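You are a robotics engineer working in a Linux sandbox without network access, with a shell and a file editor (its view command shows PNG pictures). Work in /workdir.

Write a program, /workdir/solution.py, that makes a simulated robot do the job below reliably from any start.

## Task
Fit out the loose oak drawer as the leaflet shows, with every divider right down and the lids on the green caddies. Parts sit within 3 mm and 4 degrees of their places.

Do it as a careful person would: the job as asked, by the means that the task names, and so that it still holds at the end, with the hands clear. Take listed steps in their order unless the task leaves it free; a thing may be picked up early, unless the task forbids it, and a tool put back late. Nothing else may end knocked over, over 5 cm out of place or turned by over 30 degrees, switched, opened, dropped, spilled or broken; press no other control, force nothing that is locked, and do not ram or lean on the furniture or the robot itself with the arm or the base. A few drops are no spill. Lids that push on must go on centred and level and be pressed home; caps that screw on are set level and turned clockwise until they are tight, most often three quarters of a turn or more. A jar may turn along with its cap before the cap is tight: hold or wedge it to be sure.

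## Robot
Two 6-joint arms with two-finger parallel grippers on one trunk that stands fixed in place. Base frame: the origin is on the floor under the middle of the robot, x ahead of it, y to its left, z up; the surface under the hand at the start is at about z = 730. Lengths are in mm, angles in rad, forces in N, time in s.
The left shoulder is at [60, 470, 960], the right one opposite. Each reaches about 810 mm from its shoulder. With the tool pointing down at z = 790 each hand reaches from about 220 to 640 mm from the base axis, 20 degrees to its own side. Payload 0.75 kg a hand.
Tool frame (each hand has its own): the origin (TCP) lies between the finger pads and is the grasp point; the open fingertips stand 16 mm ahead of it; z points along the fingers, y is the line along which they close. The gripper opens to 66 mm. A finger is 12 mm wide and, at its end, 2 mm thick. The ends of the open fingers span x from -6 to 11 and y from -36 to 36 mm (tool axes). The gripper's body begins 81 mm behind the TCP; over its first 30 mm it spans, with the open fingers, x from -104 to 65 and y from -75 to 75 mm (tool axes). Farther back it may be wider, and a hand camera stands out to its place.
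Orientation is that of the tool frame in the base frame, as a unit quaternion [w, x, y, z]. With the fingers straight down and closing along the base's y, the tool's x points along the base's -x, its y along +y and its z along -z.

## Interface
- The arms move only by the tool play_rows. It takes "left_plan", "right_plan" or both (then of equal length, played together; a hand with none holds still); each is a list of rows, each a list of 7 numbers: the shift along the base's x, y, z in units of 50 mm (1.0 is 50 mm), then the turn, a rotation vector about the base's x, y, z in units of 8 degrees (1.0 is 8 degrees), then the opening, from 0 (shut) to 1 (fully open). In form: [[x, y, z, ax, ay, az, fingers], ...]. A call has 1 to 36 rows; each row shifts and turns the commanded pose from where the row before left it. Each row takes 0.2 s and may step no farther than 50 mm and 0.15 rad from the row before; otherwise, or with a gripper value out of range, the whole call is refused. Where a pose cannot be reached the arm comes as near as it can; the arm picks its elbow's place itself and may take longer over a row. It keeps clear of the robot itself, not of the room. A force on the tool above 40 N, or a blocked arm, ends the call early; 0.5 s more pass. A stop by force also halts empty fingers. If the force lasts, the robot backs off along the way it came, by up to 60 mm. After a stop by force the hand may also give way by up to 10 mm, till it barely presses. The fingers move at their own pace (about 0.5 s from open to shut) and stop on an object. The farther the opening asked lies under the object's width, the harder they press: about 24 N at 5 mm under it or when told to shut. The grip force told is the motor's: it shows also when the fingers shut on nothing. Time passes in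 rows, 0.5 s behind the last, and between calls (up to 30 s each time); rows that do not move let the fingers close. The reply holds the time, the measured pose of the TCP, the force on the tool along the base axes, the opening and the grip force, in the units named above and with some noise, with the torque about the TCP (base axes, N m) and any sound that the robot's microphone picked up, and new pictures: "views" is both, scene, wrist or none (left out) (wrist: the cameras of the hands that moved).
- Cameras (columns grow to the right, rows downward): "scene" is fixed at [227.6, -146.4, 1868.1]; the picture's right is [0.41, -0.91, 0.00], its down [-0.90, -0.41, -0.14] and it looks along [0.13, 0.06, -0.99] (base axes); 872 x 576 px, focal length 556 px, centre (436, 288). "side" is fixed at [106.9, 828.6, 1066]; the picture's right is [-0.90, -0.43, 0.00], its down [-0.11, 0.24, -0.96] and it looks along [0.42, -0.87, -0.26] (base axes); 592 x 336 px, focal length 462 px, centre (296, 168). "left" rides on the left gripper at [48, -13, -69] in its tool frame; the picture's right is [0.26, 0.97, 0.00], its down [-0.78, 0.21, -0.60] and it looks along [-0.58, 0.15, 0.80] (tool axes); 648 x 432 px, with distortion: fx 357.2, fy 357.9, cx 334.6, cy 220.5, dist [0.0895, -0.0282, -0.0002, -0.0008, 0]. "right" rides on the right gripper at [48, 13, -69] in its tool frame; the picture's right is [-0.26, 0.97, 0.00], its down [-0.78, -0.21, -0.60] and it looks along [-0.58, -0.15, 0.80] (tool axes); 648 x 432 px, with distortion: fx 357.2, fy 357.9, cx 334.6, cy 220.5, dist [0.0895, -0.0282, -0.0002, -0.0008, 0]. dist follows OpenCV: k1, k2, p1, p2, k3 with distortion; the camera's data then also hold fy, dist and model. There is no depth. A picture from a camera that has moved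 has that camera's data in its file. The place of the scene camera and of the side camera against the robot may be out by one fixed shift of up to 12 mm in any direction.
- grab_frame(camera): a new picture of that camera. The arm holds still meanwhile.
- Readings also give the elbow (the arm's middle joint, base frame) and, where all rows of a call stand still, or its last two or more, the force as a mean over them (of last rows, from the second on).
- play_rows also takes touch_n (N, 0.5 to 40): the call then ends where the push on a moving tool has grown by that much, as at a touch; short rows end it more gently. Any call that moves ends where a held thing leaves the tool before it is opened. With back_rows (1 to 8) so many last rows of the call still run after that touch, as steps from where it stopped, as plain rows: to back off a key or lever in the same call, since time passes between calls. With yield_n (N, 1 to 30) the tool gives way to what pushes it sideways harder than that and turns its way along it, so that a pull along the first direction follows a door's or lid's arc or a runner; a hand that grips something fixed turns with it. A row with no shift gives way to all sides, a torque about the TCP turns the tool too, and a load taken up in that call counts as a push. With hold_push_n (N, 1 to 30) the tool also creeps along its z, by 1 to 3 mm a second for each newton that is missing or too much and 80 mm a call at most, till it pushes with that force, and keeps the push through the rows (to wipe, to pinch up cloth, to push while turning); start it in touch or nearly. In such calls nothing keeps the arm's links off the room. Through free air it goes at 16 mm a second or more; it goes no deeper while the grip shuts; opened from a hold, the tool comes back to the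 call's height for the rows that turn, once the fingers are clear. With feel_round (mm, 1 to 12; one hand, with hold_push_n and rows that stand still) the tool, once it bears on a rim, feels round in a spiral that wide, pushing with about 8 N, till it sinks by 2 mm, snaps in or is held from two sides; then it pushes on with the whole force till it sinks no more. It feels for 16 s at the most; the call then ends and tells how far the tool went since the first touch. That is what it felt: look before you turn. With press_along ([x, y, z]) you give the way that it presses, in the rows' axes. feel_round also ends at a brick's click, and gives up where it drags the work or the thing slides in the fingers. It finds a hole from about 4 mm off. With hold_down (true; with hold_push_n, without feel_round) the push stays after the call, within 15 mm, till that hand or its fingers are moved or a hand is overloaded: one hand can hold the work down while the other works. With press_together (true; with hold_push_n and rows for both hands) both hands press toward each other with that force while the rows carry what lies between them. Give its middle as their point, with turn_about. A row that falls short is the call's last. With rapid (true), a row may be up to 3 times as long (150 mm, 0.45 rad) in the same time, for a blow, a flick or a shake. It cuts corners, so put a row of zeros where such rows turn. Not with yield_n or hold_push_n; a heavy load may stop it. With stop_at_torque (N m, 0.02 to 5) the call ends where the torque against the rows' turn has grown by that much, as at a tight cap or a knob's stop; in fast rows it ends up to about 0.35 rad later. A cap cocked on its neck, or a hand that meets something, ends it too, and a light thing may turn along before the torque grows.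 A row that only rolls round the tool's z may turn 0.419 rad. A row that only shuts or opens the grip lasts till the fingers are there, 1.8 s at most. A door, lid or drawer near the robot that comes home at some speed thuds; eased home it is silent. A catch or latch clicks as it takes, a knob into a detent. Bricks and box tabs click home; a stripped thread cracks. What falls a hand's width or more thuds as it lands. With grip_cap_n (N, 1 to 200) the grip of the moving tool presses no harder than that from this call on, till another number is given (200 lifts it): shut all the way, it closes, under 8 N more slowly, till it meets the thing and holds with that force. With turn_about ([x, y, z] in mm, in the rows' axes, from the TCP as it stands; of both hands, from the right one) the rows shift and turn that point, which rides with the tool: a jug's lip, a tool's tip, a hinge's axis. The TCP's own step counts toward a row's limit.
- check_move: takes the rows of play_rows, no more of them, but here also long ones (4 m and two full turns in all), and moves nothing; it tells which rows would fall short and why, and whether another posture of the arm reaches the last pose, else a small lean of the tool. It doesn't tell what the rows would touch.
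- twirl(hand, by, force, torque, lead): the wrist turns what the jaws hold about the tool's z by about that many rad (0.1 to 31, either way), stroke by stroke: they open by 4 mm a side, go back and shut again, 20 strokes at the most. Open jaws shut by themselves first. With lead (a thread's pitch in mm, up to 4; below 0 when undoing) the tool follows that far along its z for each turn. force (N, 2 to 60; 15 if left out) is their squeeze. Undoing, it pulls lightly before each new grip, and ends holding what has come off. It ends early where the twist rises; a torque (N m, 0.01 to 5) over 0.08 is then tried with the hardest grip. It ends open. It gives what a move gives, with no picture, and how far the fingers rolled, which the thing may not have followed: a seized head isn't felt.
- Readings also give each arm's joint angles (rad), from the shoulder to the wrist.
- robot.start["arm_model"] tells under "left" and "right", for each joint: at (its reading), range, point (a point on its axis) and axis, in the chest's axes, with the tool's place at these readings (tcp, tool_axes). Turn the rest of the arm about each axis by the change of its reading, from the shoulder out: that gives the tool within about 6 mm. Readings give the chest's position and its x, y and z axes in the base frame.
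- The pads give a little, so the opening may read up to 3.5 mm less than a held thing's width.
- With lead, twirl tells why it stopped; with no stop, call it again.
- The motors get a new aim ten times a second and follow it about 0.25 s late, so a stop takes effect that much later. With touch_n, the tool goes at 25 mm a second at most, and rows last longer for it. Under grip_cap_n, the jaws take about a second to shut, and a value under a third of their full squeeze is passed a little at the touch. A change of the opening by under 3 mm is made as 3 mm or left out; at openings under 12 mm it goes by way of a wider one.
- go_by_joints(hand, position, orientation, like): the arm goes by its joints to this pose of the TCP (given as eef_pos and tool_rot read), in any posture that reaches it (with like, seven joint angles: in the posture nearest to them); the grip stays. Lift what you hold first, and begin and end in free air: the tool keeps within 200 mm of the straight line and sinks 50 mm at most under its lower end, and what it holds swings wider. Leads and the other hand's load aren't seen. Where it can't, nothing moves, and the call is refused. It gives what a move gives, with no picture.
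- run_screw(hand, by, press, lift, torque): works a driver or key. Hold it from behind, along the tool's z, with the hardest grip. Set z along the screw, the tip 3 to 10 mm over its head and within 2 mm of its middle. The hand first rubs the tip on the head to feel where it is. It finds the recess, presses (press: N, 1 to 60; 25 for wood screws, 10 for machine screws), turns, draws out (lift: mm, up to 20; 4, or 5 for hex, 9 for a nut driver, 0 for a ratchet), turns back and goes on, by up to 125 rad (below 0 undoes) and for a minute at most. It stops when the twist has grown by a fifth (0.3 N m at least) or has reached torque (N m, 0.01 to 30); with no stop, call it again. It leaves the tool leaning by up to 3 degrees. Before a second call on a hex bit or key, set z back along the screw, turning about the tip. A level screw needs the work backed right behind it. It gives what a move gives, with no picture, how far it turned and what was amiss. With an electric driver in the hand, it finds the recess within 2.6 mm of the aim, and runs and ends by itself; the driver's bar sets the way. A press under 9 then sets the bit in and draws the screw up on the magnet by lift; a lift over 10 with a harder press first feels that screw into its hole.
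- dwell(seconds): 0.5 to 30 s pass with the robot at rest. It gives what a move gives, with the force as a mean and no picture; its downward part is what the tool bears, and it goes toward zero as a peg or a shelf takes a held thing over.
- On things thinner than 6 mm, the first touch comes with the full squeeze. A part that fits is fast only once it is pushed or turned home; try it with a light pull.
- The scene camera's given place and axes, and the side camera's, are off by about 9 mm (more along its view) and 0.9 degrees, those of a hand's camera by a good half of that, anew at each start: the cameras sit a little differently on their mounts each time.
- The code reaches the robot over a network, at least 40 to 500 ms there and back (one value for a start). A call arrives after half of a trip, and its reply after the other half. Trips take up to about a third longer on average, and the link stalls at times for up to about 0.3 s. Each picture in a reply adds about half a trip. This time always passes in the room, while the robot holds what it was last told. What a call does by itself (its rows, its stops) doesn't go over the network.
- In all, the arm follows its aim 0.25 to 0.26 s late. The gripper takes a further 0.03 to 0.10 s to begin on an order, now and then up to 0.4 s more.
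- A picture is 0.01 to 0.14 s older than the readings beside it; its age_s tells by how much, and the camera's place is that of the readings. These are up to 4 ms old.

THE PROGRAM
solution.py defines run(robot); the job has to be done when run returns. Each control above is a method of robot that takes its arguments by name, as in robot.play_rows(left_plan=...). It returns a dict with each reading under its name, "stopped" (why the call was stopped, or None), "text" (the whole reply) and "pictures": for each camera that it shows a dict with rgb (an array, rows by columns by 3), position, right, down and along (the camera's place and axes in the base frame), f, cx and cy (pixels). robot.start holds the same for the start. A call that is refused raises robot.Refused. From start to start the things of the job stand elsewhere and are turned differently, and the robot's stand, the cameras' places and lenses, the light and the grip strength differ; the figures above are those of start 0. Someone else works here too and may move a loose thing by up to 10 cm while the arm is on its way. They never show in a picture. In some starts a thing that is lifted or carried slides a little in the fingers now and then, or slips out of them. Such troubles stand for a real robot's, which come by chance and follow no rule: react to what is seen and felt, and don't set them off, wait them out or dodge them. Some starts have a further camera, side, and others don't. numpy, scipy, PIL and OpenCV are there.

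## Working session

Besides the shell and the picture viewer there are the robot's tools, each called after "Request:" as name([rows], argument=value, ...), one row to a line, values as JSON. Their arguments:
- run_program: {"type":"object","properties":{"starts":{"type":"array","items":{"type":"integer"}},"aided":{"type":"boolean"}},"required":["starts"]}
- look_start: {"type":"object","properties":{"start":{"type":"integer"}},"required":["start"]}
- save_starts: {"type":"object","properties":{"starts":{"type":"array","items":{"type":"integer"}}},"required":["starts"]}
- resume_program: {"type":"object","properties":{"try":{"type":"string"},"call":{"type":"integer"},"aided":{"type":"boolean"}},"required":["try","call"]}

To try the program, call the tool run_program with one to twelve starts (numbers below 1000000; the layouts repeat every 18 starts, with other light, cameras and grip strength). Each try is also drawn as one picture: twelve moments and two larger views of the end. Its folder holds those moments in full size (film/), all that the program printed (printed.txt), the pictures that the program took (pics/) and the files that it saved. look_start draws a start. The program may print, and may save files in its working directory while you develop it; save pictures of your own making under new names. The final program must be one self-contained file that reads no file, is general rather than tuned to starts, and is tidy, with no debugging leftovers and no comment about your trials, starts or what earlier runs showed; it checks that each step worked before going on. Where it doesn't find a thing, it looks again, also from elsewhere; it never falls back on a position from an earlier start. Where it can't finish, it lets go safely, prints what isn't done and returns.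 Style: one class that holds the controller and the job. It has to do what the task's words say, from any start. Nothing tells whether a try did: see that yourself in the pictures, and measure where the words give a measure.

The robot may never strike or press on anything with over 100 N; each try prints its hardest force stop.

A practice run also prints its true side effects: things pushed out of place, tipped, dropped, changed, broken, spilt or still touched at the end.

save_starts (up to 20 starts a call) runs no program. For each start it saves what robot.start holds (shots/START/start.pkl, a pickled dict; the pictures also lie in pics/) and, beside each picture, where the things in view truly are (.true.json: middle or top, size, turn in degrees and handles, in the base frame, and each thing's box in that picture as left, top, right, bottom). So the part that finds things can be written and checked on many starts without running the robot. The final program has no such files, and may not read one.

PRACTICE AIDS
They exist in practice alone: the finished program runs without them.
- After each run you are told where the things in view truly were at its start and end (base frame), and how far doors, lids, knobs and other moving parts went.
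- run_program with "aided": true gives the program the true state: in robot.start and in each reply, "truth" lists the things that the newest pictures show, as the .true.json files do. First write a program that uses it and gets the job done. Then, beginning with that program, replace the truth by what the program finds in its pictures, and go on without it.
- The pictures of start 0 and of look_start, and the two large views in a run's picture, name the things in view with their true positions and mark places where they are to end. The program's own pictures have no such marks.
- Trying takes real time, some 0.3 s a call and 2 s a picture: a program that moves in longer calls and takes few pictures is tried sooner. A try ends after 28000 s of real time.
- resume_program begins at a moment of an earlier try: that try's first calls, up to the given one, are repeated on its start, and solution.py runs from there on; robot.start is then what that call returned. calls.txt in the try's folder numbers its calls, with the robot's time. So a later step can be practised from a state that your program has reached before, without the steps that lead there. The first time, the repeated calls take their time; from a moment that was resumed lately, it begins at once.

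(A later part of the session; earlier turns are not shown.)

View /workdir/pics/a.png

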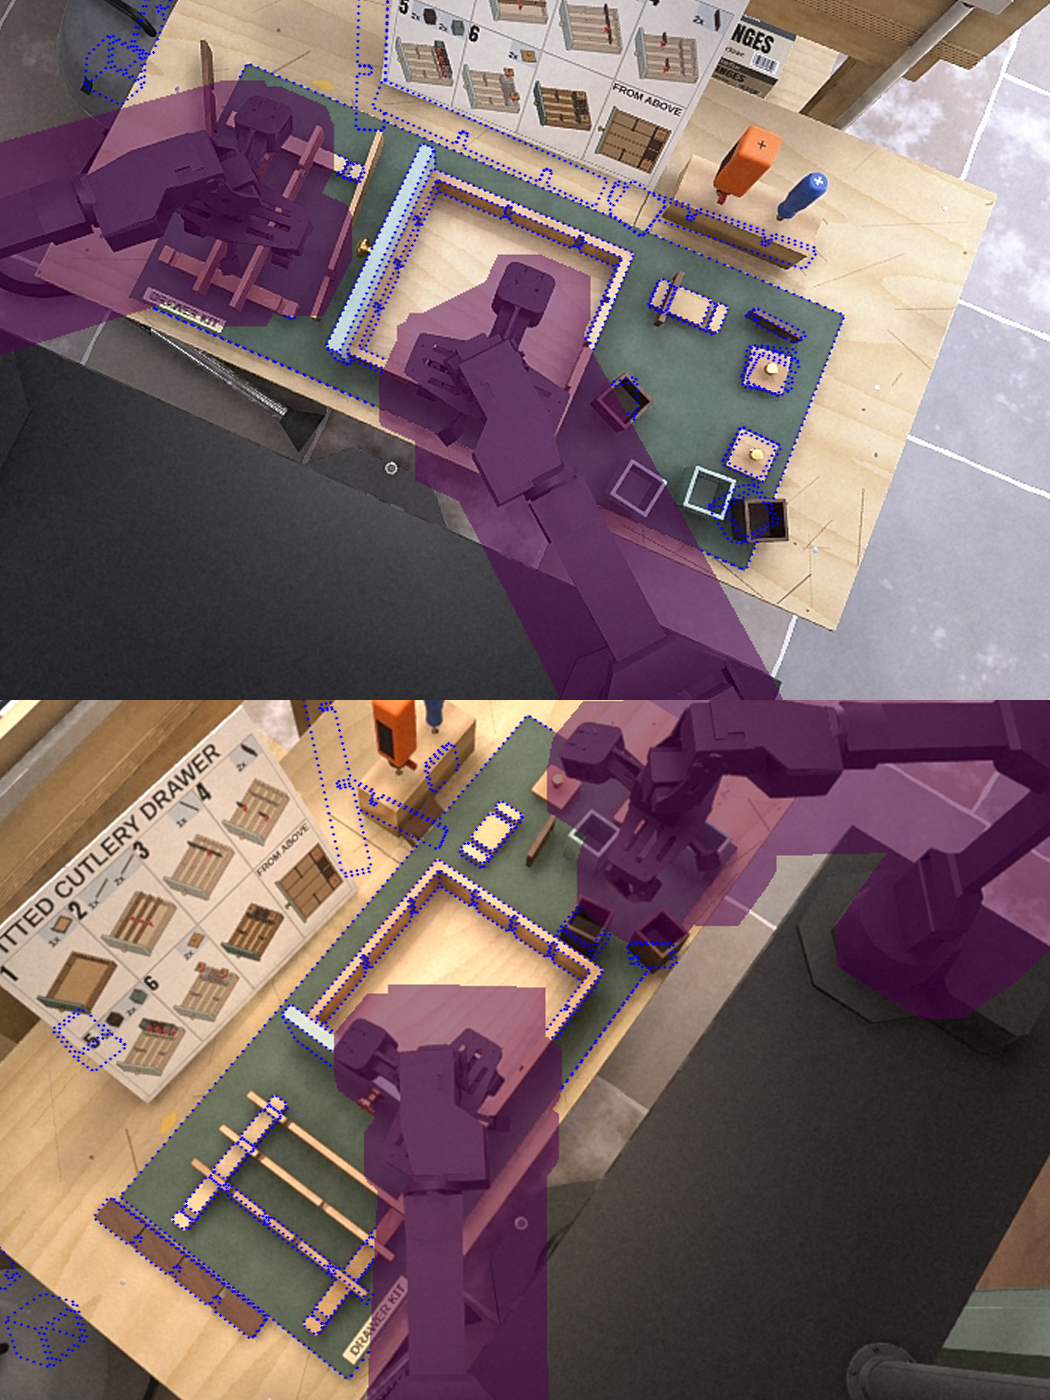

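```bash
cd /workdir; wc -l src/*.py; cat src/10_geometry.py src/20_shapes.py
```

```text
   73 src/10_geometry.py
  179 src/20_shapes.py
  170 src/25_arm.py
  292 src/30_vision.py
  155 src/32_finding.py
  153 src/35_planning.py
  542 src/50_job.py
 1564 total
import heapq
import itertools
from types import SimpleNamespace as Record

import cv2
import numpy as np
from scipy.linalg import block_diag
from scipy.spatial.transform import Rotation

# ---------------------------------------------------------------- poses (4 x 4 matrices, mm)

X, Y, Z = np.eye(3)


def pose(position=(0, 0, 0), axes=np.eye(3)):
    matrix = np.eye(4)
    matrix[:3, :3], matrix[:3, 3] = axes, position
    return matrix


def turn(axis, degrees):
    """The pose that turns about an axis through the origin."""
    return pose(axes=cv2.Rodrigues(np.asarray(axis, float) * np.radians(degrees))[0])


def inverse(matrix):
    return pose(-matrix[:3, 3] @ matrix[:3, :3], matrix[:3, :3].T)


def place(matrix, points):
    """Points of a frame in the frame's parent; the matrix may be a stack."""
    return points @ np.swapaxes(matrix[..., :3, :3], -1, -2) + (
        matrix[:3, 3] if matrix.ndim == 2 else matrix[..., None, :3, 3])


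def moved(matrix, step):
    """The pose after a shift and a turn about its own origin, both in base axes."""
    return pose(matrix[:3, 3] + step[:3], cv2.Rodrigues(np.array(step[3:], float))[0] @ matrix[:3, :3])


def offset(matrix, origin):
    """The step that `moved` needs to get from origin to matrix."""
    spin = Rotation.from_matrix(matrix[:3, :3] @ origin[:3, :3].T).as_rotvec()
    return np.r_[matrix[:3, 3] - origin[:3, 3], spin]


def unit(vectors):
    return vectors / np.maximum(np.linalg.norm(vectors, axis=-1, keepdims=True), 1e-9)


def spread(mm, degrees):
    """The covariance of a pose with these standard deviations of its shifts and turns."""
    return np.diag(np.r_[np.broadcast_to(mm, 3), np.radians(np.broadcast_to(degrees, 3))] ** 2)


def resting(mm, degrees):
    """The covariance of a pose that can only slide and turn on a level surface."""
    return spread((mm, mm, 0.05), (0.02, 0.02, degrees))


def heading(matrix):
    return np.degrees(np.arctan2(matrix[1, 0], matrix[0, 0]))


def carried(covariance, frame, point):
    """A covariance given in a frame's own axes, as it shows at a point in base axes."""
    transfer = np.kron(np.eye(2), frame[:3, :3])
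    transfer[:3, 3:] = np.cross(frame[:3, :3].T, point - frame[:3, 3]).T
    return transfer @ covariance @ transfer.T


def block(xs, ys, zs):
    return np.array(list(itertools.product(xs, ys, zs)), float)

# ---------------------------------------------------------------- the things, as unions of boxes

OAK, PLY, WALNUT, PAINT, FELT, BRASS, UNKNOWN = range(7)
TOP_COLOUR = np.array([[217, 184, 143], [219, 198, 159], [124, 96, 81], [186, 212, 211],
                       [85, 101, 90], [200, 165, 85], [115, 110, 100]], float)
SIDE_COLOUR = np.array([[132, 97, 62], [120, 94, 60], [48, 34, 24], [80, 92, 84],
                        [110, 90, 62], [150, 112, 50], [115, 110, 100]], float)

BOARD_TOP = 739.0        # height of the kit board, the plane that all measuring refers to
BOARD_THICK = 9.0
FLOOR, RIM = 10.0, 55.0  # the drawer's floor and the top of its walls, over its underside
LANES = (-65.0, 0.0, 65.0)
SHORT_ROW, LONG_ROW, CELL_ROW = 30.0, -74.0, -106.5
GROOVE = 4.6             # half the width of grooves and notches


def carve(boxes, cut):
    """What is left of boxes (rows of low and high corner) outside the cut."""
    left = []
    for box in boxes:
        if (np.minimum(box[1], cut[1]) <= np.maximum(box[0], cut[0])).any():
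            left.append(box)
            continue
        box = box.copy()
        for axis in (2, 0, 1):
            for side, sticks_out in enumerate((box[0, axis] < cut[0, axis], box[1, axis] > cut[1, axis])):
                if sticks_out:
                    piece = box.copy()
                    piece[1 - side, axis] = box[side, axis] = cut[side, axis]
                    left.append(piece)
    return left


def creases(boxes):
    """The straight edges of a union of boxes, as pairs of end points."""
    ticks = [np.unique(boxes[:, :, axis]) for axis in range(3)]
    full = np.zeros([len(t) + 1 for t in ticks], int)
    for box in boxes:
        full[tuple(slice(*np.searchsorted(ticks[a], box[:, a]) + 1) for a in range(3))] = 1
    edges = []
    for a, b, c in ((0, 1, 2), (1, 2, 0), (2, 0, 1)):
        cells = full.transpose(a, b, c)
        code = cells[:, :-1, :-1] + 2 * cells[:, 1:, :-1] + 4 * cells[:, :-1, 1:] + 8 * cells[:, 1:, 1:]
        code[np.isin(code, (3, 5, 10, 12, 15))] = 0
        for j, k in zip(*np.nonzero(code.any(0))):
            changes = np.flatnonzero(np.diff(code[:, j, k]))
            for first, last in zip(changes, changes[1:]):
                if code[first + 1, j, k]:
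                    edge = np.empty((2, 3))
                    edge[:, a], edge[:, b], edge[:, c] = ticks[a][[first, last]], ticks[b][j], ticks[c][k]
                    edges.append(edge)
    return np.array(edges)


def corners(limits):
    return np.array(limits, float).reshape(3, 2).T


def skin(boxes, pitch):
    """Points on the surfaces of boxes."""
    points = []
    for box in boxes:
        grid = block(*[np.linspace(low, high, int(np.ceil((high - low) / pitch)) + 1) for low, high in box.T])
        points.append(grid[((grid == box[0]) | (grid == box[1])).any(1)])
    return np.concatenate(points)


def make_shape(kind, solids, cuts=(), rounded=(), turns=1):
    """Solids are (material, x0, x1, y0, y1, z0, z1); the rounded ones show no straight edges.
    The shape looks the same in so many `turns` about its upright axis."""
    boxes, materials = [], []
    for material, *limits in solids:
        pieces = [corners(limits)]
        for cut in cuts:
            pieces = carve(pieces, corners(cut))
        boxes += pieces
        materials += [material] * len(pieces)
    edges = creases(np.array(boxes))
    boxes = np.array(boxes + [corners(limits) for _, *limits in rounded])
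    materials = np.array(materials + [solid[0] for solid in rounded])
    return Record(kind=kind, boxes=boxes, materials=materials, edges=edges,
                  bounds=np.array([boxes[:, 0].min(0), boxes[:, 1].max(0)]),
                  solids=np.array([corners(limits) for _, *limits in (*solids, *rounded)]),
                  skin=skin([corners(solids[0][1:])], 3) if kind.endswith("divider") else None,
                  outline=skin([corners(limits) for _, *limits in (*solids, *rounded)], 18),
                  symmetries=[turn(Z, 360 * k / turns) for k in range(turns)])


def divider_shape(kind, material, length, notches, z0, z1, turns=1):
    return make_shape(kind, [(material, -length / 2, length / 2, -4, 4, -16, 16)],
                      [(x - GROOVE, x + GROOVE, -4, 4, z0, z1) for x in notches], turns=turns)


def caddy_shape(kind, material):
    return make_shape(kind, [(material, -27, 27, -27, 27, -29, 29)], [(-22, 22, -22, 22, -29, 29)],
                      [(UNKNOWN, -22, 22, -22, 22, -29, -24)], turns=4)


SHAPES = {shape.kind: shape for shape in (
    make_shape("drawer",
               [(PLY, -126, 126, -135, 135, 0, FLOOR), (OAK, -138, 138, -147, -135, 0, RIM),
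                (OAK, -138, 138, 135, 147, 0, RIM), (OAK, -138, -126, -135, 135, 0, RIM),
                (OAK, 126, 138, -135, 135, 0, RIM), (PAINT, -147, 147, 147, 165, 0, 100)],
               [(x - GROOVE, x + GROOVE, -140, 140, FLOOR, RIM) for x in LANES]
               + [(-131, 131, y - GROOVE, y + GROOVE, FLOOR, RIM) for y in (SHORT_ROW, LONG_ROW)],
               [(BRASS, -14, 14, 165, 194, 44, 72)]),
    make_shape("board",
               [(FELT, -189, 189, -459, 459, -BOARD_THICK, 0), (PLY, -126, -104, 235, 440, 0, 14),
                (PLY, 89, 111, 235, 440, 0, 14), (PLY, 90, 130, -305, -205, 0, 14)],
               [(-130, 130, y - 5, y + 5, 4, 14) for y in (-285, -225, 255, 310, 365, 420)]),
    divider_shape("lane divider", OAK, 278, (-SHORT_ROW, -LONG_ROW), 0, 16),
    divider_shape("one-slot divider", OAK, 278, (-LONG_ROW,), 0, 16),
    divider_shape("long divider", WALNUT, 260, LANES, -16, 0, turns=2),
    divider_shape("short divider", WALNUT, 75, (27.5,), -16, 0),
    caddy_shape("green caddy", PAINT),
    caddy_shape("walnut caddy", WALNUT),
    make_shape("lid", [(OAK, -27, 27, -27, 27, 0, 5), (OAK, -21, 21, -21, 21, -8, 0)], (),
               [(BRASS, -7.5, 7.5, -7.5, 7.5, 5, 23)], turns=4))}
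TABLE = make_shape("table", [(PLY, -210, 420, -620, 640, -40, -BOARD_THICK)])
BACKDROP = make_shape("leaflet and tool block",
                      [(UNKNOWN, 215, 260, -130, 300, -9, 100), (UNKNOWN, 245, 360, -130, 300, 100, 270),
                       (UNKNOWN, 219, 289, -360, -170, -9, 55), (UNKNOWN, 232, 276, -255, -200, 55, 220),
                       (UNKNOWN, 236, 272, -335, -295, 55, 200)])

# The places of the leaflet, step by step: the kind of part and its pose in the drawer.
ALONG_LANE = turn(Z, -90)
STEPS = [[("one-slot divider", pose([0, 0, FLOOR + 16]) @ ALONG_LANE)]
         + [("lane divider", pose([x, 0, FLOOR + 16]) @ ALONG_LANE) for x in (LANES[2], LANES[0])],
         [("long divider", pose([0, LONG_ROW, FLOOR + 16]))],
         [("short divider", pose([x, SHORT_ROW, FLOOR + 16]) @ turn(Z, 180 * (x > 0))) for x in (92.5, -92.5)],
         [("green caddy", pose([x, CELL_ROW, FLOOR + 29])) for x in (97.5, -97.5)]
         + [("walnut caddy", pose([x, CELL_ROW, FLOOR + 29])) for x in (32.5, -32.5)],
         [("lid", pose([x, CELL_ROW, FLOOR + 58])) for x in (97.5, -97.5)]]


def make_thing(shape, where):
    return Record(shape=shape, kind=shape.kind, pose=where, seat=None)


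def on_board(matrix):
    """The pose, set level on the board."""
    return pose([*matrix[:2, 3], BOARD_TOP]) @ turn(Z, heading(matrix))


def corner_shifts(shape, where, origin):
    """How far the corners of a shape lie, in one pose, from where they lie in another."""
    points = block(*shape.solids[0].T)
    return place(where, points) - place(origin, points)


def cast(things, eye, directions):
    """For rays from one point: the distance to the first surface, its material and how far it faces up."""
    count = len(directions)
    reach, material, up = np.full(count, np.inf), np.full(count, UNKNOWN), np.ones(count)
    for thing in things:
        start = place(inverse(thing.pose), eye)
        slopes = 1 / (directions @ thing.pose[:3, :3] + 1e-12)
        planes = (thing.shape.bounds - start)[:, None] * slopes
        near = np.flatnonzero((planes.min(0).max(1) < np.minimum(planes.max(0).min(1), reach))
                              & (planes.max(0).min(1) > 0))
        planes = (thing.shape.boxes - start).transpose(1, 0, 2)[:, None] * slopes[near, None]
        entries = np.minimum(*planes)
        enter, leave = entries.max(2), np.maximum(*planes).min(2)
        enter[(enter >= leave) | (enter < 0)] = np.inf
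        box = enter.argmin(1)
        hit = np.flatnonzero(enter.min(1) < reach[near])
        rays, box = near[hit], box[hit]
        face = entries[hit, box].argmax(1)
        reach[rays], material[rays] = enter[hit, box], thing.shape.materials[box]
        up[rays] = -np.sign(slopes[rays, face]) * thing.pose[2, face]
    return reach, material, up


def shade(material, up):
    """The usual colour of a surface."""
    lit = np.clip((up - 0.2) / 0.6, 0, 1)[..., None]
    return lit * TOP_COLOUR[material] + (1 - lit) * SIDE_COLOUR[material]
```

```bash
cd /workdir; cat src/25_arm.py src/30_vision.py
```

```text
# ---------------------------------------------------------------- the arm

SIDE = {"left": -1, "right": 1}
OTHER = {"left": "right", "right": "left"}
DOWN = turn(Y, 180)      # fingers straight down, closing along the base's y
FULL_OPENING, TIP = 66.0, 16.0
UPPER_ARM, FOREARM, HAND = np.array([60.0, 0, 300]), 300.0, 199.7
LONGEST = 588.0          # the greatest distance from shoulder to wrist that is used; the arm is straight at 606
STIFFNESS = np.array([145, 300, 300, 50, 90, 6]) * 1e3   # of the joints, N mm a rad
JOINT_RANGE = np.array([[-2.9, -1.7, 0.1, -2.85, 0.25, -2.85], [2.9, 1.16, 2.9, 2.85, 2.1, 2.85]])


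def shoulder(hand):
    return np.array([60.0, -470.0 * SIDE[hand], 960.0])


def links(hand, joints):
    """The frames of the six joints, then that of the tool."""
    angles = np.degrees(joints) * [SIDE[hand], 1, 1, SIDE[hand], 1, SIDE[hand]]
    frames = [pose(shoulder(hand))]
    for shift, axis, angle in zip((0 * Z, 0 * Z, UPPER_ARM, FOREARM * Z, 0 * Z, 0 * Z), (Z, Y, Y, Z, Y, Z), angles):
        frames.append(frames[-1] @ pose(shift) @ turn(axis, angle))
    return frames[1:] + [frames[-1] @ pose(HAND * Z)]


def joints_for(hand, tool):
    """Joint angles for a tool pose, with the elbow up."""
    upper, lean = np.linalg.norm(UPPER_ARM), np.arctan2(UPPER_ARM[0], UPPER_ARM[2])
    span = tool[:3, 3] - HAND * tool[:3, 2] - shoulder(hand)
    bend = np.arccos(np.clip((span @ span - upper ** 2 - FOREARM ** 2) / (2 * upper * FOREARM), -1, 1))
    swing = np.arctan2(span[1], span[0])
    lift = np.arctan2(np.hypot(*span[:2]), span[2]) - np.arctan2(FOREARM * np.sin(bend), upper + FOREARM * np.cos(bend))
    rest = (turn(Z, np.degrees(swing)) @ turn(Y, np.degrees(lift + bend)))[:3, :3].T @ tool[:3, :3]
    roll, pitch, twist = np.arctan2(rest[1, 2], rest[0, 2]), np.arccos(rest[2, 2]), np.arctan2(rest[2, 1], -rest[2, 0])
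    return np.array([swing * SIDE[hand], lift - lean, bend + lean, roll * SIDE[hand], pitch, twist * SIDE[hand]])


def make_arm(hand, reading, mount):
    """All that is known of one arm.

    `errors` are what the readings get wrong: six joint angles, the shoulder's place and the camera's mount.
    A joint trails its `aim` by `sag`, and by `play` more in the direction that it last moved."""
    joints = joints_for(hand, reading)
    error_sizes = np.r_[0.025, 0.025, 0.03, 0.05, 0.05, 0.04, 20, 20, 8, 7, 7, 7, np.radians([1, 1, 1])]
    return Record(hand=hand, mount=mount, joints=joints, goal=joints, aim=joints, opening=FULL_OPENING,
                  errors=np.zeros(15), error_doubt=np.diag(error_sizes ** 2), looks=0,
                  sag=np.zeros(6), play=np.array([3.5, 22, 7, 4, 4, 4.5]) / 1e3,
                  lag_doubt=np.array([np.diag([0.015, size]) ** 2 for size in (0.002, 0.008, 0.004, 0.003, 0.003, 0.002)]),
                  held=None, grasp=None, grip=None, lens=None)


def tool_at(arm, joints, errors=None):
    """Where the tool truly is at these readings."""
    errors = arm.errors if errors is None else errors
    return pose(errors[6:9]) @ links(arm.hand, joints + errors[:6])[-1]


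def camera_at(arm, tool, errors=None):
    return tool @ moved(arm.mount, (arm.errors if errors is None else errors)[9:])


def sensitivity(arm):
    """How the hand's camera moves with each of the arm's errors."""
    cameras = [camera_at(arm, tool_at(arm, arm.joints, errors), errors)
               for errors in arm.errors + 1e-5 * np.eye(16, 15)]
    return np.array([offset(camera, cameras[-1]) for camera in cameras[:-1]]).T / 1e-5


def give(arm, force):
    """How far the joints have to be led on for the tool to push with this force, and no other."""
    spots = np.array([tool_at(arm, joints)[:3, 3] for joints in arm.joints + 1e-5 * np.eye(7, 6)])
    return (spots[:-1] - spots[-1]) @ force / 1e-5 / STIFFNESS


def readings_for(arm, tool):
    """The joint readings that put the tool there, or as near to there as the arm can safely stretch."""
    *level, up = span(arm, tool)
    excess = np.hypot(*level) - np.sqrt(max((LONGEST + 4) ** 2 - up ** 2, 0))
    shift = arm.errors[6:9] + unit(np.r_[level, 0]) * max(excess, 0)
    return joints_for(arm.hand, pose(-shift) @ tool) - arm.errors[:6]


def span(arm, tool):
    """From the shoulder to the wrist."""
    return tool[:3, 3] - HAND * tool[:3, 2] - shoulder(arm.hand) - arm.errors[6:9]


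def strain(arm, tool):
    """How awkward a tool pose is for the arm; infinite where it is out of reach."""
    length = np.linalg.norm(span(arm, tool))
    if not 230 < length < LONGEST or tool[2, 2] > 0.15:
        return np.inf
    joints = readings_for(arm, tool)
    margin = np.minimum(joints - JOINT_RANGE[0], JOINT_RANGE[1] - joints)[3:].min()
    if (np.clip(joints, *JOINT_RANGE) != joints).any():
        return np.inf
    return (max(length - 530, 0) / 45) ** 2 + (max(0.3 - margin, 0) / 0.25) ** 2


def raised(tool, height):
    """The tool pose, lifted if it is under a height."""
    return pose(Z * max(height - tool[2, 3], 0)) @ tool


# ---------------------------------------------------------------- the room that a hand needs

# Cross-sections of a finger, from the tip back: z, then from and to in x, and in y outward from its pad.
FINGER = np.array([[TIP, -3, 7, 0, 2], [-20, -19, 21, 3, 17], [-44, -25, 27, 5, 25], [-70, -19, 19, 7, 25]])
PALM = np.array([corners(limits) for limits in ((-32, 34, -76, 76, -106, -70), (30, 68, -26, 26, -88, -64),
                                                (-106, -25, -24, 24, -134, -88), (-36, 36, -36, 36, -225, -100))])
PALM_POINTS = skin(PALM, 16)
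FOREARM_BOX = corners((-45, 45, -45, 45, -45, FOREARM + 45))


def finger_sections(depths):
    return np.array([np.interp(-np.asarray(depths, float), -FINGER[:, 0], column) for column in FINGER.T]).T


FINGER_POINTS = np.concatenate([block(np.linspace(x0, x1, 3 + int((x1 - x0) / 14)), (y0, y1), [z]) for z, x0, x1, y0, y1
                                in finger_sections([16, 12, 8, 3, -2, -8, -14, -20, -28, -36, -44, -53, -62])])


def hand_points(opening):
    """Points on the hand's surface, in tool axes."""
    finger = FINGER_POINTS + Y * opening / 2
    return np.r_[finger, finger * [1, -1, 1], PALM_POINTS]


def hand_obstacle(tool, opening):
    """The hand as a thing for the other one to keep clear of."""
    sections = finger_sections([16, 10, 4, -4, -12, -20, -32, -44, -70])
    boxes = [corners((min(a[1], b[1]), max(a[2], b[2]), -b[4] - opening / 2, b[4] + opening / 2, b[0], a[0]))
             for a, b in zip(sections, sections[1:])]
    return obstacle(np.r_[boxes, PALM], tool)


def obstacle(boxes, where):
    return Record(pose=where, shape=Record(solids=boxes, boxes=boxes, materials=np.full(len(boxes), UNKNOWN),
                                           bounds=np.array([boxes[:, 0].min(0), boxes[:, 1].max(0)])))


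TRUNK = obstacle(np.array([corners(limits) for limits in ((-300, 216, -700, 700, 0, 838), (-60, 190, 345, 595, 0, 1010),
                                                          (-60, 190, -595, -345, 0, 1010))]), np.eye(4))


def forearm_frame(arm, tool):
    return pose(arm.errors[6:9]) @ links(arm.hand, readings_for(arm, tool) + arm.errors[:6])[2]


def arm_hulls(arm, tool, opening):
    """Point sets in the base frame whose convex hulls cover the arm."""
    finger = np.concatenate([block((x0, x1), (y0, 1.3 * y1), [z]) for z, x0, x1, y0, y1 in FINGER]) + Y * opening / 2
    hulls = [place(tool, hull) for hull in (finger, finger * [1, -1, 1], *(block(*box.T) for box in PALM))]
    forearm = place(forearm_frame(arm, tool), block(*FOREARM_BOX.T))
    return hulls + [forearm, np.r_[forearm[::2], shoulder(arm.hand) + block(*[(-55, 55)] * 3)]]


def clearance(points, things, enough=30.0):
    """The least distance from the points to the things, up to `enough`."""
    for thing in things:
        local = place(inverse(thing.pose), points)
        local = local[((local > thing.shape.bounds[0] - enough) & (local < thing.shape.bounds[1] + enough)).all(1)]
        if len(local):
            gaps = np.maximum(thing.shape.solids[:, None, 0] - local, local - thing.shape.solids[:, None, 1])
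            enough = min(enough, np.sqrt((np.maximum(gaps, 0) ** 2).sum(2).min()))
            if enough == 0:
                break
    return enough

# ---------------------------------------------------------------- pictures

FINEST = 2.2             # pixels a mm; no edge is sharper than that


def make_view(picture):
    """A picture with its camera; `free` marks the pixels that the robot itself does not cover."""
    left, _, right = np.linalg.svd(np.array([picture["right"], picture["down"], picture["along"]]).T)
    rgb = np.asarray(picture["rgb"])
    return Record(pose=pose(picture["position"], left @ right), rgb=rgb,
                  image=cv2.GaussianBlur(rgb.astype(np.float32), (0, 0), 0.6),
                  focal=np.array([picture["f"], picture.get("fy", picture["f"])]),
                  centre=np.array([picture["cx"], picture["cy"]]) - 0.5,
                  dist=np.array(picture.get("dist", np.zeros(5)), float),
                  free=np.ones(rgb.shape[:2], bool), gain=np.ones(3), gradients={})


def project(view, points, camera=None):
    """Pixels of points; what lies behind the camera or far beside it lands outside the picture."""
    camera = view.pose if camera is None else camera
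    local = (points - camera[..., None, :3, 3]) @ camera[..., :3, :3]
    flat = np.clip(local[..., :2] / np.maximum(local[..., 2:], 1e-3), -30, 30)
    square = np.minimum((flat * flat).sum(-1, keepdims=True), 2.0)
    return flat * (1 + view.dist[0] * square + view.dist[1] * square ** 2) * view.focal + view.centre


def sight_lines(view, pixels):
    """Unit directions of pixels, in base axes."""
    bent = flat = (pixels - view.centre) / view.focal
    for _ in range(4):
        square = (flat * flat).sum(-1, keepdims=True)
        flat = bent / (1 + view.dist[0] * square + view.dist[1] * square ** 2)
    return unit(np.concatenate([flat, np.ones_like(flat[..., :1])], -1)) @ view.pose[:3, :3].T


def lookup(table, pixels, outside=0):
    """Entries of a table of the picture's size at the nearest pixels."""
    column, row = np.moveaxis(np.rint(pixels).astype(int), -1, 0)
    inside = (column >= 0) & (column < table.shape[1]) & (row >= 0) & (row < table.shape[0])
    values = table[row * inside, column * inside]
    values[~inside] = outside
    return values


def edge_samples(view, thing, world, spacing):
    """Points on the thing's edges that the view shows: places, directions, and the colour step to expect.

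    Close to the camera, where edges look round, `zoom` pixels count as one. Edges that fall together in the
    picture each have a `share` of it."""
    eye, edges = view.pose[:3, 3], place(thing.pose, thing.shape.edges)
    spans = edges[:, 1] - edges[:, 0]
    length = np.linalg.norm(np.cross(spans, unit(edges.mean(1) - eye)), axis=1)
    pixels = length * np.minimum(view.focal[0] / np.linalg.norm(edges.mean(1) - eye, axis=1), FINEST)
    counts = np.minimum(np.where(pixels > 3, np.ceil(pixels / spacing), 0), 80).astype(int)
    which = np.repeat(np.arange(len(edges)), counts)
    part = (np.arange(len(which)) - np.repeat(np.cumsum(counts) - counts, counts) + 0.5) / counts[which]
    points = edges[which, 0] + spans[which] * part[:, None]
    keep = np.flatnonzero(lookup(view.free, project(view, points)))
    distance = np.linalg.norm(points[keep] - eye, axis=1)
    shown = cast(world, eye, unit(points[keep] - eye))[0] > distance - 0.2
    points, along, scale = points[keep[shown]], unit(spans[which[keep[shown]]]), view.focal[0] / distance[shown]
    zoom = np.maximum(scale / FINEST, 1)
    across = unit(np.cross(along, points - eye)) * (1.3 * zoom / scale)[:, None]
    _, material, up = cast(world, eye, unit(np.r_[points - across, points + across] - eye))
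    colours = (shade(material, up) * view.gain).reshape(2, -1, 3)
    step = (colours[1] - colours[0]) * (material.reshape(2, -1) != UNKNOWN).all(0)[:, None]
    samples = Record(points=place(inverse(thing.pose), points), along=along @ thing.pose[:3, :3],
                     across=across @ thing.pose[:3, :3], step=step, zoom=zoom, which=which[keep[shown]])
    pixels, normal = edge_normals(view, thing, samples)
    aside, ahead = (np.abs(axis @ pixels.T - (axis * pixels).sum(1, keepdims=True)) / zoom[:, None]
                    for axis in (normal, normal[:, ::-1] * [-1, 1]))
    twins = (aside < 2) & (ahead < spacing / 2) & (np.abs(normal @ normal.T) > 0.95)
    samples.share = 1 / (1 + (twins & (samples.which != samples.which[:, None])).any(1))
    return samples


def edge_levers(view, points, normal):
    """By how many pixels edge points move along their normals in the picture, for a mm along each base axis."""
    depth = (points - view.pose[:3, 3]) @ view.pose[:3, 2]
    lever = normal @ view.pose[:3, :2].T
    lever -= ((points - view.pose[:3, 3]) * lever).sum(1, keepdims=True) / depth[:, None] * view.pose[:3, 2]
    return lever * (view.focal[0] / depth)[:, None]


def edge_normals(view, thing, samples):
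    """The pixels of edge samples, and the directions across the edges in the picture."""
    pixels, ahead, beside = (project(view, place(thing.pose, samples.points + shift))
                             for shift in (0, samples.along, samples.across))
    normal = unit(ahead - pixels)[:, ::-1] * [-1, 1]
    return pixels, normal * np.sign(((beside - pixels) * normal).sum(1))[:, None]


def information(view, thing, world):
    """How firmly the view would fix the thing's pose: the inverse of a covariance."""
    samples = edge_samples(view, thing, world, 9)
    points = place(thing.pose, samples.points)
    lever = edge_levers(view, points, edge_normals(view, thing, samples)[1]) / samples.zoom[:, None]
    rows = np.c_[lever, np.cross(points - thing.pose[:3, 3], lever)]
    crowd = (np.abs(samples.along @ samples.along.T) > 0.9).sum(1)
    return (rows.T * np.clip(np.linalg.norm(samples.step, axis=1) / 60, 0.3, 1) / (1 + crowd / 8)) @ rows


def match_edges(view, thing, samples, reach):
    """Looks across each edge sample for the edge in the picture, up to `reach` pixels off."""
    points = place(thing.pose, samples.points)
    pixels, normal = edge_normals(view, thing, samples)
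    stride = normal * samples.zoom[:, None]
    tangent = stride[:, ::-1] * [-1, 1]
    stops = np.arange(-np.ceil(reach) - 1, np.ceil(reach) + 1.1, 0.5)
    line = pixels[:, None] + stops[:, None] * stride[:, None]
    profile = sum(cv2.remap(view.image, (line + shift * tangent[:, None]).astype(np.float32), None,
                            cv2.INTER_CUBIC, borderMode=cv2.BORDER_REPLICATE) for shift in (-1.5, 0, 1.5)) / 3
    slope = profile[:, 2:] - profile[:, :-2]
    contrast = np.linalg.norm(samples.step, axis=1)
    signed = contrast > 25
    response = np.where(signed[:, None], (slope * unit(samples.step)[:, None]).sum(2),
                        0.6 * np.linalg.norm(slope, axis=2))
    middle, stops = response[:, 1:-1], stops[2:-2]
    peak = (middle >= response[:, :-2]) & (middle > response[:, 2:]) & (middle > 2.5)
    peak &= lookup(view.free, line[:, 2:-2])
    score = peak * np.sqrt(np.abs(middle)) * np.exp(-(stops / (reach + 0.5)) ** 2)
    best, rows = score.argmax(1), np.arange(len(points))
    before, top, after = (response[rows, best + k] for k in range(3))
    error = stops[best] + 0.25 * (before - after) / np.minimum(before - 2 * top + after, -1e-6)
    weight = (score.max(1) > 0) * np.minimum(top / 14, 1) * np.where(signed, 1, 0.6 if reach < 3.5 else 0.2)
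    return Record(points=points, error=np.where(weight > 0, error, 9), weight=weight, contrast=contrast,
                  lever=edge_levers(view, points, normal) / samples.zoom[:, None])


def gradients(view, blur):
    """The picture's colour gradients at about this blur, scaled so that an edge gives its step."""
    blur = 2 ** (np.clip(np.round(2 * np.log2(blur)), -1, 7) / 2)
    if blur not in view.gradients:
        smooth = cv2.GaussianBlur(view.image, (0, 0), blur) * np.float32(0.313 * np.hypot(blur, 1))
        view.gradients[blur] = np.stack([cv2.Sobel(smooth, -1, 1, 0), cv2.Sobel(smooth, -1, 0, 1)], 2)
    return view.gradients[blur]


def edge_support(view, thing, samples, poses, tolerance):
    """How many of the thing's edge samples the picture bears out, within some mm, for each of these nearby poses."""
    normal = edge_normals(view, thing, samples)[1]
    tangent = normal[:, ::-1] * [-1, 1]
    scale = view.focal[0] / np.median(np.linalg.norm(place(thing.pose, samples.points) - view.pose[:3, 3], axis=1))
    spots = project(view, place(poses, samples.points))
    slope = lookup(gradients(view, tolerance * scale), spots)
    across, along = (slope[:, :, 0] * axis[:, :1] + slope[:, :, 1] * axis[:, 1:]
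                     for axis in (normal.astype(np.float32), tangent.astype(np.float32)))
    signed = np.linalg.norm(samples.step, axis=1) > 25
    strength = np.where(signed, np.einsum("knc,nc->kn", across, unit(samples.step).astype(np.float32)),
                        0.5 * np.linalg.norm(across, axis=2))
    strength = np.maximum(strength - np.linalg.norm(along, axis=2), 0)
    weight = samples.share * np.where(signed, 1, 0.5)
    return np.where(lookup(view.free, spots), strength / (strength + 18) - 0.25, 0) @ weight


def search(views, thing, world, doubt):
    """Moves a thing to the pose, within its doubt or far beyond, that the edges in the pictures bear out best."""
    random, root, origin = np.random.default_rng(0), 3 * np.linalg.cholesky(doubt), thing.pose
    stages, found = [(1.3, 2.5, 2000), (0.5, 1.7, 900), (0.25, 1.1, 500), (0.1, 0.7, 300)], []
    for first in (0, 2):
        kept, thing.pose = np.zeros((1, 6)), origin
        for width, tolerance, count in stages[first:]:
            noise = random.normal(size=(count, 6)) * random.choice([0.5, 1, 1.5], (count, 1))
            draws = np.r_[kept, np.resize(kept, (count, 6)) + width * noise]
            steps, poses = draws @ root.T, np.tile(origin, (len(draws), 1, 1))
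            poses[:, :3, 3] += steps[:, :3]
            poses[:, :3, :3] = Rotation.from_rotvec(steps[:, 3:]).as_matrix() @ origin[:3, :3]
            score = -1.5 * np.log1p((draws ** 2).sum(1))
            for view in views:
                samples = edge_samples(view, thing, world, 9)
                if len(samples.points):
                    score += edge_support(view, thing, samples, poses, tolerance)
            order = np.argsort(-score)
            kept, thing.pose = draws[order[:int(40 * width) + 3]], poses[order[0]]
        found.append((score.max(), thing.pose))
    thing.pose = max(found, key=lambda result: result[0])[1]


def fit(views, things, world, doubts, reaches, sought=(), spacing=6):
    """Moves cameras and things until the things' edges lie on the edges in the pictures.

    `doubts` pairs each camera or thing that may move with the covariance of its present pose; those that are
    `sought` may also have been knocked much farther. Each of them gets the covariance of the result; each
    view and thing gets the number of edge samples that were `seen` and the share that `agree`."""
    slot = {id(item): slice(6 * k, 6 * k + 6) for k, (item, _) in enumerate(doubts)}
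    origins = [item.pose for item, _ in doubts]
    firmness = block_diag(np.zeros((0, 0)), *[np.linalg.inv(doubt) for _, doubt in doubts])
    for item, doubt in doubts:
        if any(item is thing for thing in sought):
            search(views, item, world, doubt)
    for round_, reach in enumerate(reaches):
        if round_ % 2 == 0:
            pairs = [(view, thing, edge_samples(view, thing, world, spacing)) for view in views for thing in things]
            pairs = [pair for pair in pairs if len(pair[2].points)]
        rows, errors, weights = [np.zeros((0, len(firmness)))], [[]], [[]]
        for item in views + things:
            item.seen, item.agree = 0.0, 0.0
        for view, thing, samples in pairs:
            match = match_edges(view, thing, samples, reach)
            levers = np.zeros((len(match.error), len(firmness)))
            for item, sign in ((thing, 1), (view, -1)):
                if id(item) in slot:
                    arm = match.points - item.pose[:3, 3]
                    levers[:, slot[id(item)]] = sign * np.c_[match.lever, np.cross(arm, match.lever)]
            rows.append(levers)
            errors.append(match.error)
            weights.append(match.weight * samples.share)
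            clear = match.contrast > 35
            for item in (view, thing):
                item.seen += clear.sum()
                item.agree += (clear * (np.abs(match.error) < 1.2) * np.minimum(2 * match.weight, 1)).sum()
        rows, errors, weights = np.concatenate(rows), np.concatenate(errors), np.concatenate(weights)
        drift = np.concatenate([offset(item.pose, origin) for (item, _), origin in zip(doubts, origins)] + [[]])
        step = np.zeros(len(firmness))
        for width in (0.6, 0.4, 0.3, 0.25):
            prior = firmness.copy()
            for own in (slot[id(thing)] for thing in sought):
                prior[own, own] *= min(10 / (4 + (drift + step)[own] @ firmness[own, own] @ (drift + step)[own]), 1)
            trust = weights / (1 + ((errors - rows @ step) / max(width * reach, 1.1)) ** 2) ** 2 / max(2, reach - 4)
            normal = (rows.T * trust) @ rows + prior
            step = np.linalg.solve(normal, rows.T @ (trust * errors) - prior @ drift)
        for item, _ in doubts:
            item.pose = moved(item.pose, step[slot[id(item)]])
    covariance = np.linalg.inv(normal)
    for item, _ in doubts:
        item.covariance = covariance[slot[id(item)], slot[id(item)]]
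    for item in views + things:
        item.agree /= max(item.seen, 1)


def cover(view, hulls, margin):
    """Takes convex bodies out of the view's free pixels."""
    mask = np.zeros(view.free.shape, np.uint8)
    for hull in hulls:
        depth = (hull - view.pose[:3, 3]) @ view.pose[:3, 2] - 6
        front, back = depth > 0, depth <= 0
        share = (depth[front, None] / (depth[front, None] - depth[back]))[..., None]
        cuts = hull[front, None] * (1 - share) + hull[back] * share
        if front.any():
            pixels = project(view, np.r_[hull[front], cuts.reshape(-1, 3)])
            cv2.fillConvexPoly(mask, cv2.convexHull(pixels.astype(np.int32)), 1)
    view.free &= cv2.dilate(mask, np.ones((2 * margin + 1,) * 2, np.uint8)) == 0


def render(view, world, pixels):
    """The colours that the known things would give these pixels, where these are and their material."""
    directions = sight_lines(view, pixels)
    reach, material, up = cast(world, view.pose[:3, 3], directions)
    return shade(material, up), view.pose[:3, 3] + directions * np.minimum(reach, 5e3)[:, None], material


def pixel_grid(view, pitch):
    pixels = np.stack(np.meshgrid(*[np.arange(pitch // 2, n, pitch) for n in view.free.shape[::-1]]), -1)
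    return pixels.reshape(-1, 2).astype(float)


def tone(colours):
    """Two hues and a brightness, each scaled by how much it varies over one surface."""
    red, green, blue = np.moveaxis(np.log(colours + np.float32(12)), -1, 0)
    return np.stack([(red - green) / 0.08, (green - blue) / 0.09, (red + green) / 0.55], -1)


def balance(view, world):
    """Finds the camera's gain in each colour from the known surfaces in the view."""
    pixels = pixel_grid(view, 10)
    pixels = pixels[lookup(view.free, pixels)]
    colours, _, material = render(view, world, pixels)
    seen = lookup(view.image, pixels)
    usable = (material != UNKNOWN) & (seen.max(1) < 250)
    if usable.sum() > 30:
        ratio = np.log((seen[usable] + 4) / (colours[usable] + 4))
        view.gain = np.exp(np.median(ratio[:, 1]) + np.median(ratio - ratio[:, 1:2], axis=0))


def aim(view, world, degrees):
    """Turns a badly known camera until the known surfaces have the colours that the picture shows there."""
    pixels = pixel_grid(view, 12)
    colours, points, material = render(view, world, pixels)
    expected, points = tone(colours[material != UNKNOWN]), points[material != UNKNOWN]
    picture = tone(cv2.GaussianBlur(view.image, (0, 0), 1.5))
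    for width, count in ((degrees, 13), (degrees / 4, 7)):
        angles = np.radians(np.linspace(-width, width, count))
        turns = Rotation.from_rotvec(block(angles, angles, angles[::2])).as_matrix()
        cameras = np.tile(view.pose, (len(turns), 1, 1))
        cameras[:, :3, :3] = view.pose[:3, :3] @ turns
        spots = project(view, points, cameras)
        shown = lookup(view.free, spots)[..., None]
        gap = lookup(picture, spots) - expected
        gap -= (gap * shown).sum(1, keepdims=True) / np.maximum(shown.sum(1, keepdims=True), 1)
        cost = (np.minimum((gap * gap).sum(2, keepdims=True), 9) * shown).sum((1, 2))
        view.pose = cameras[np.argmin((cost + 900) / (shown.sum((1, 2)) + 100))]
```

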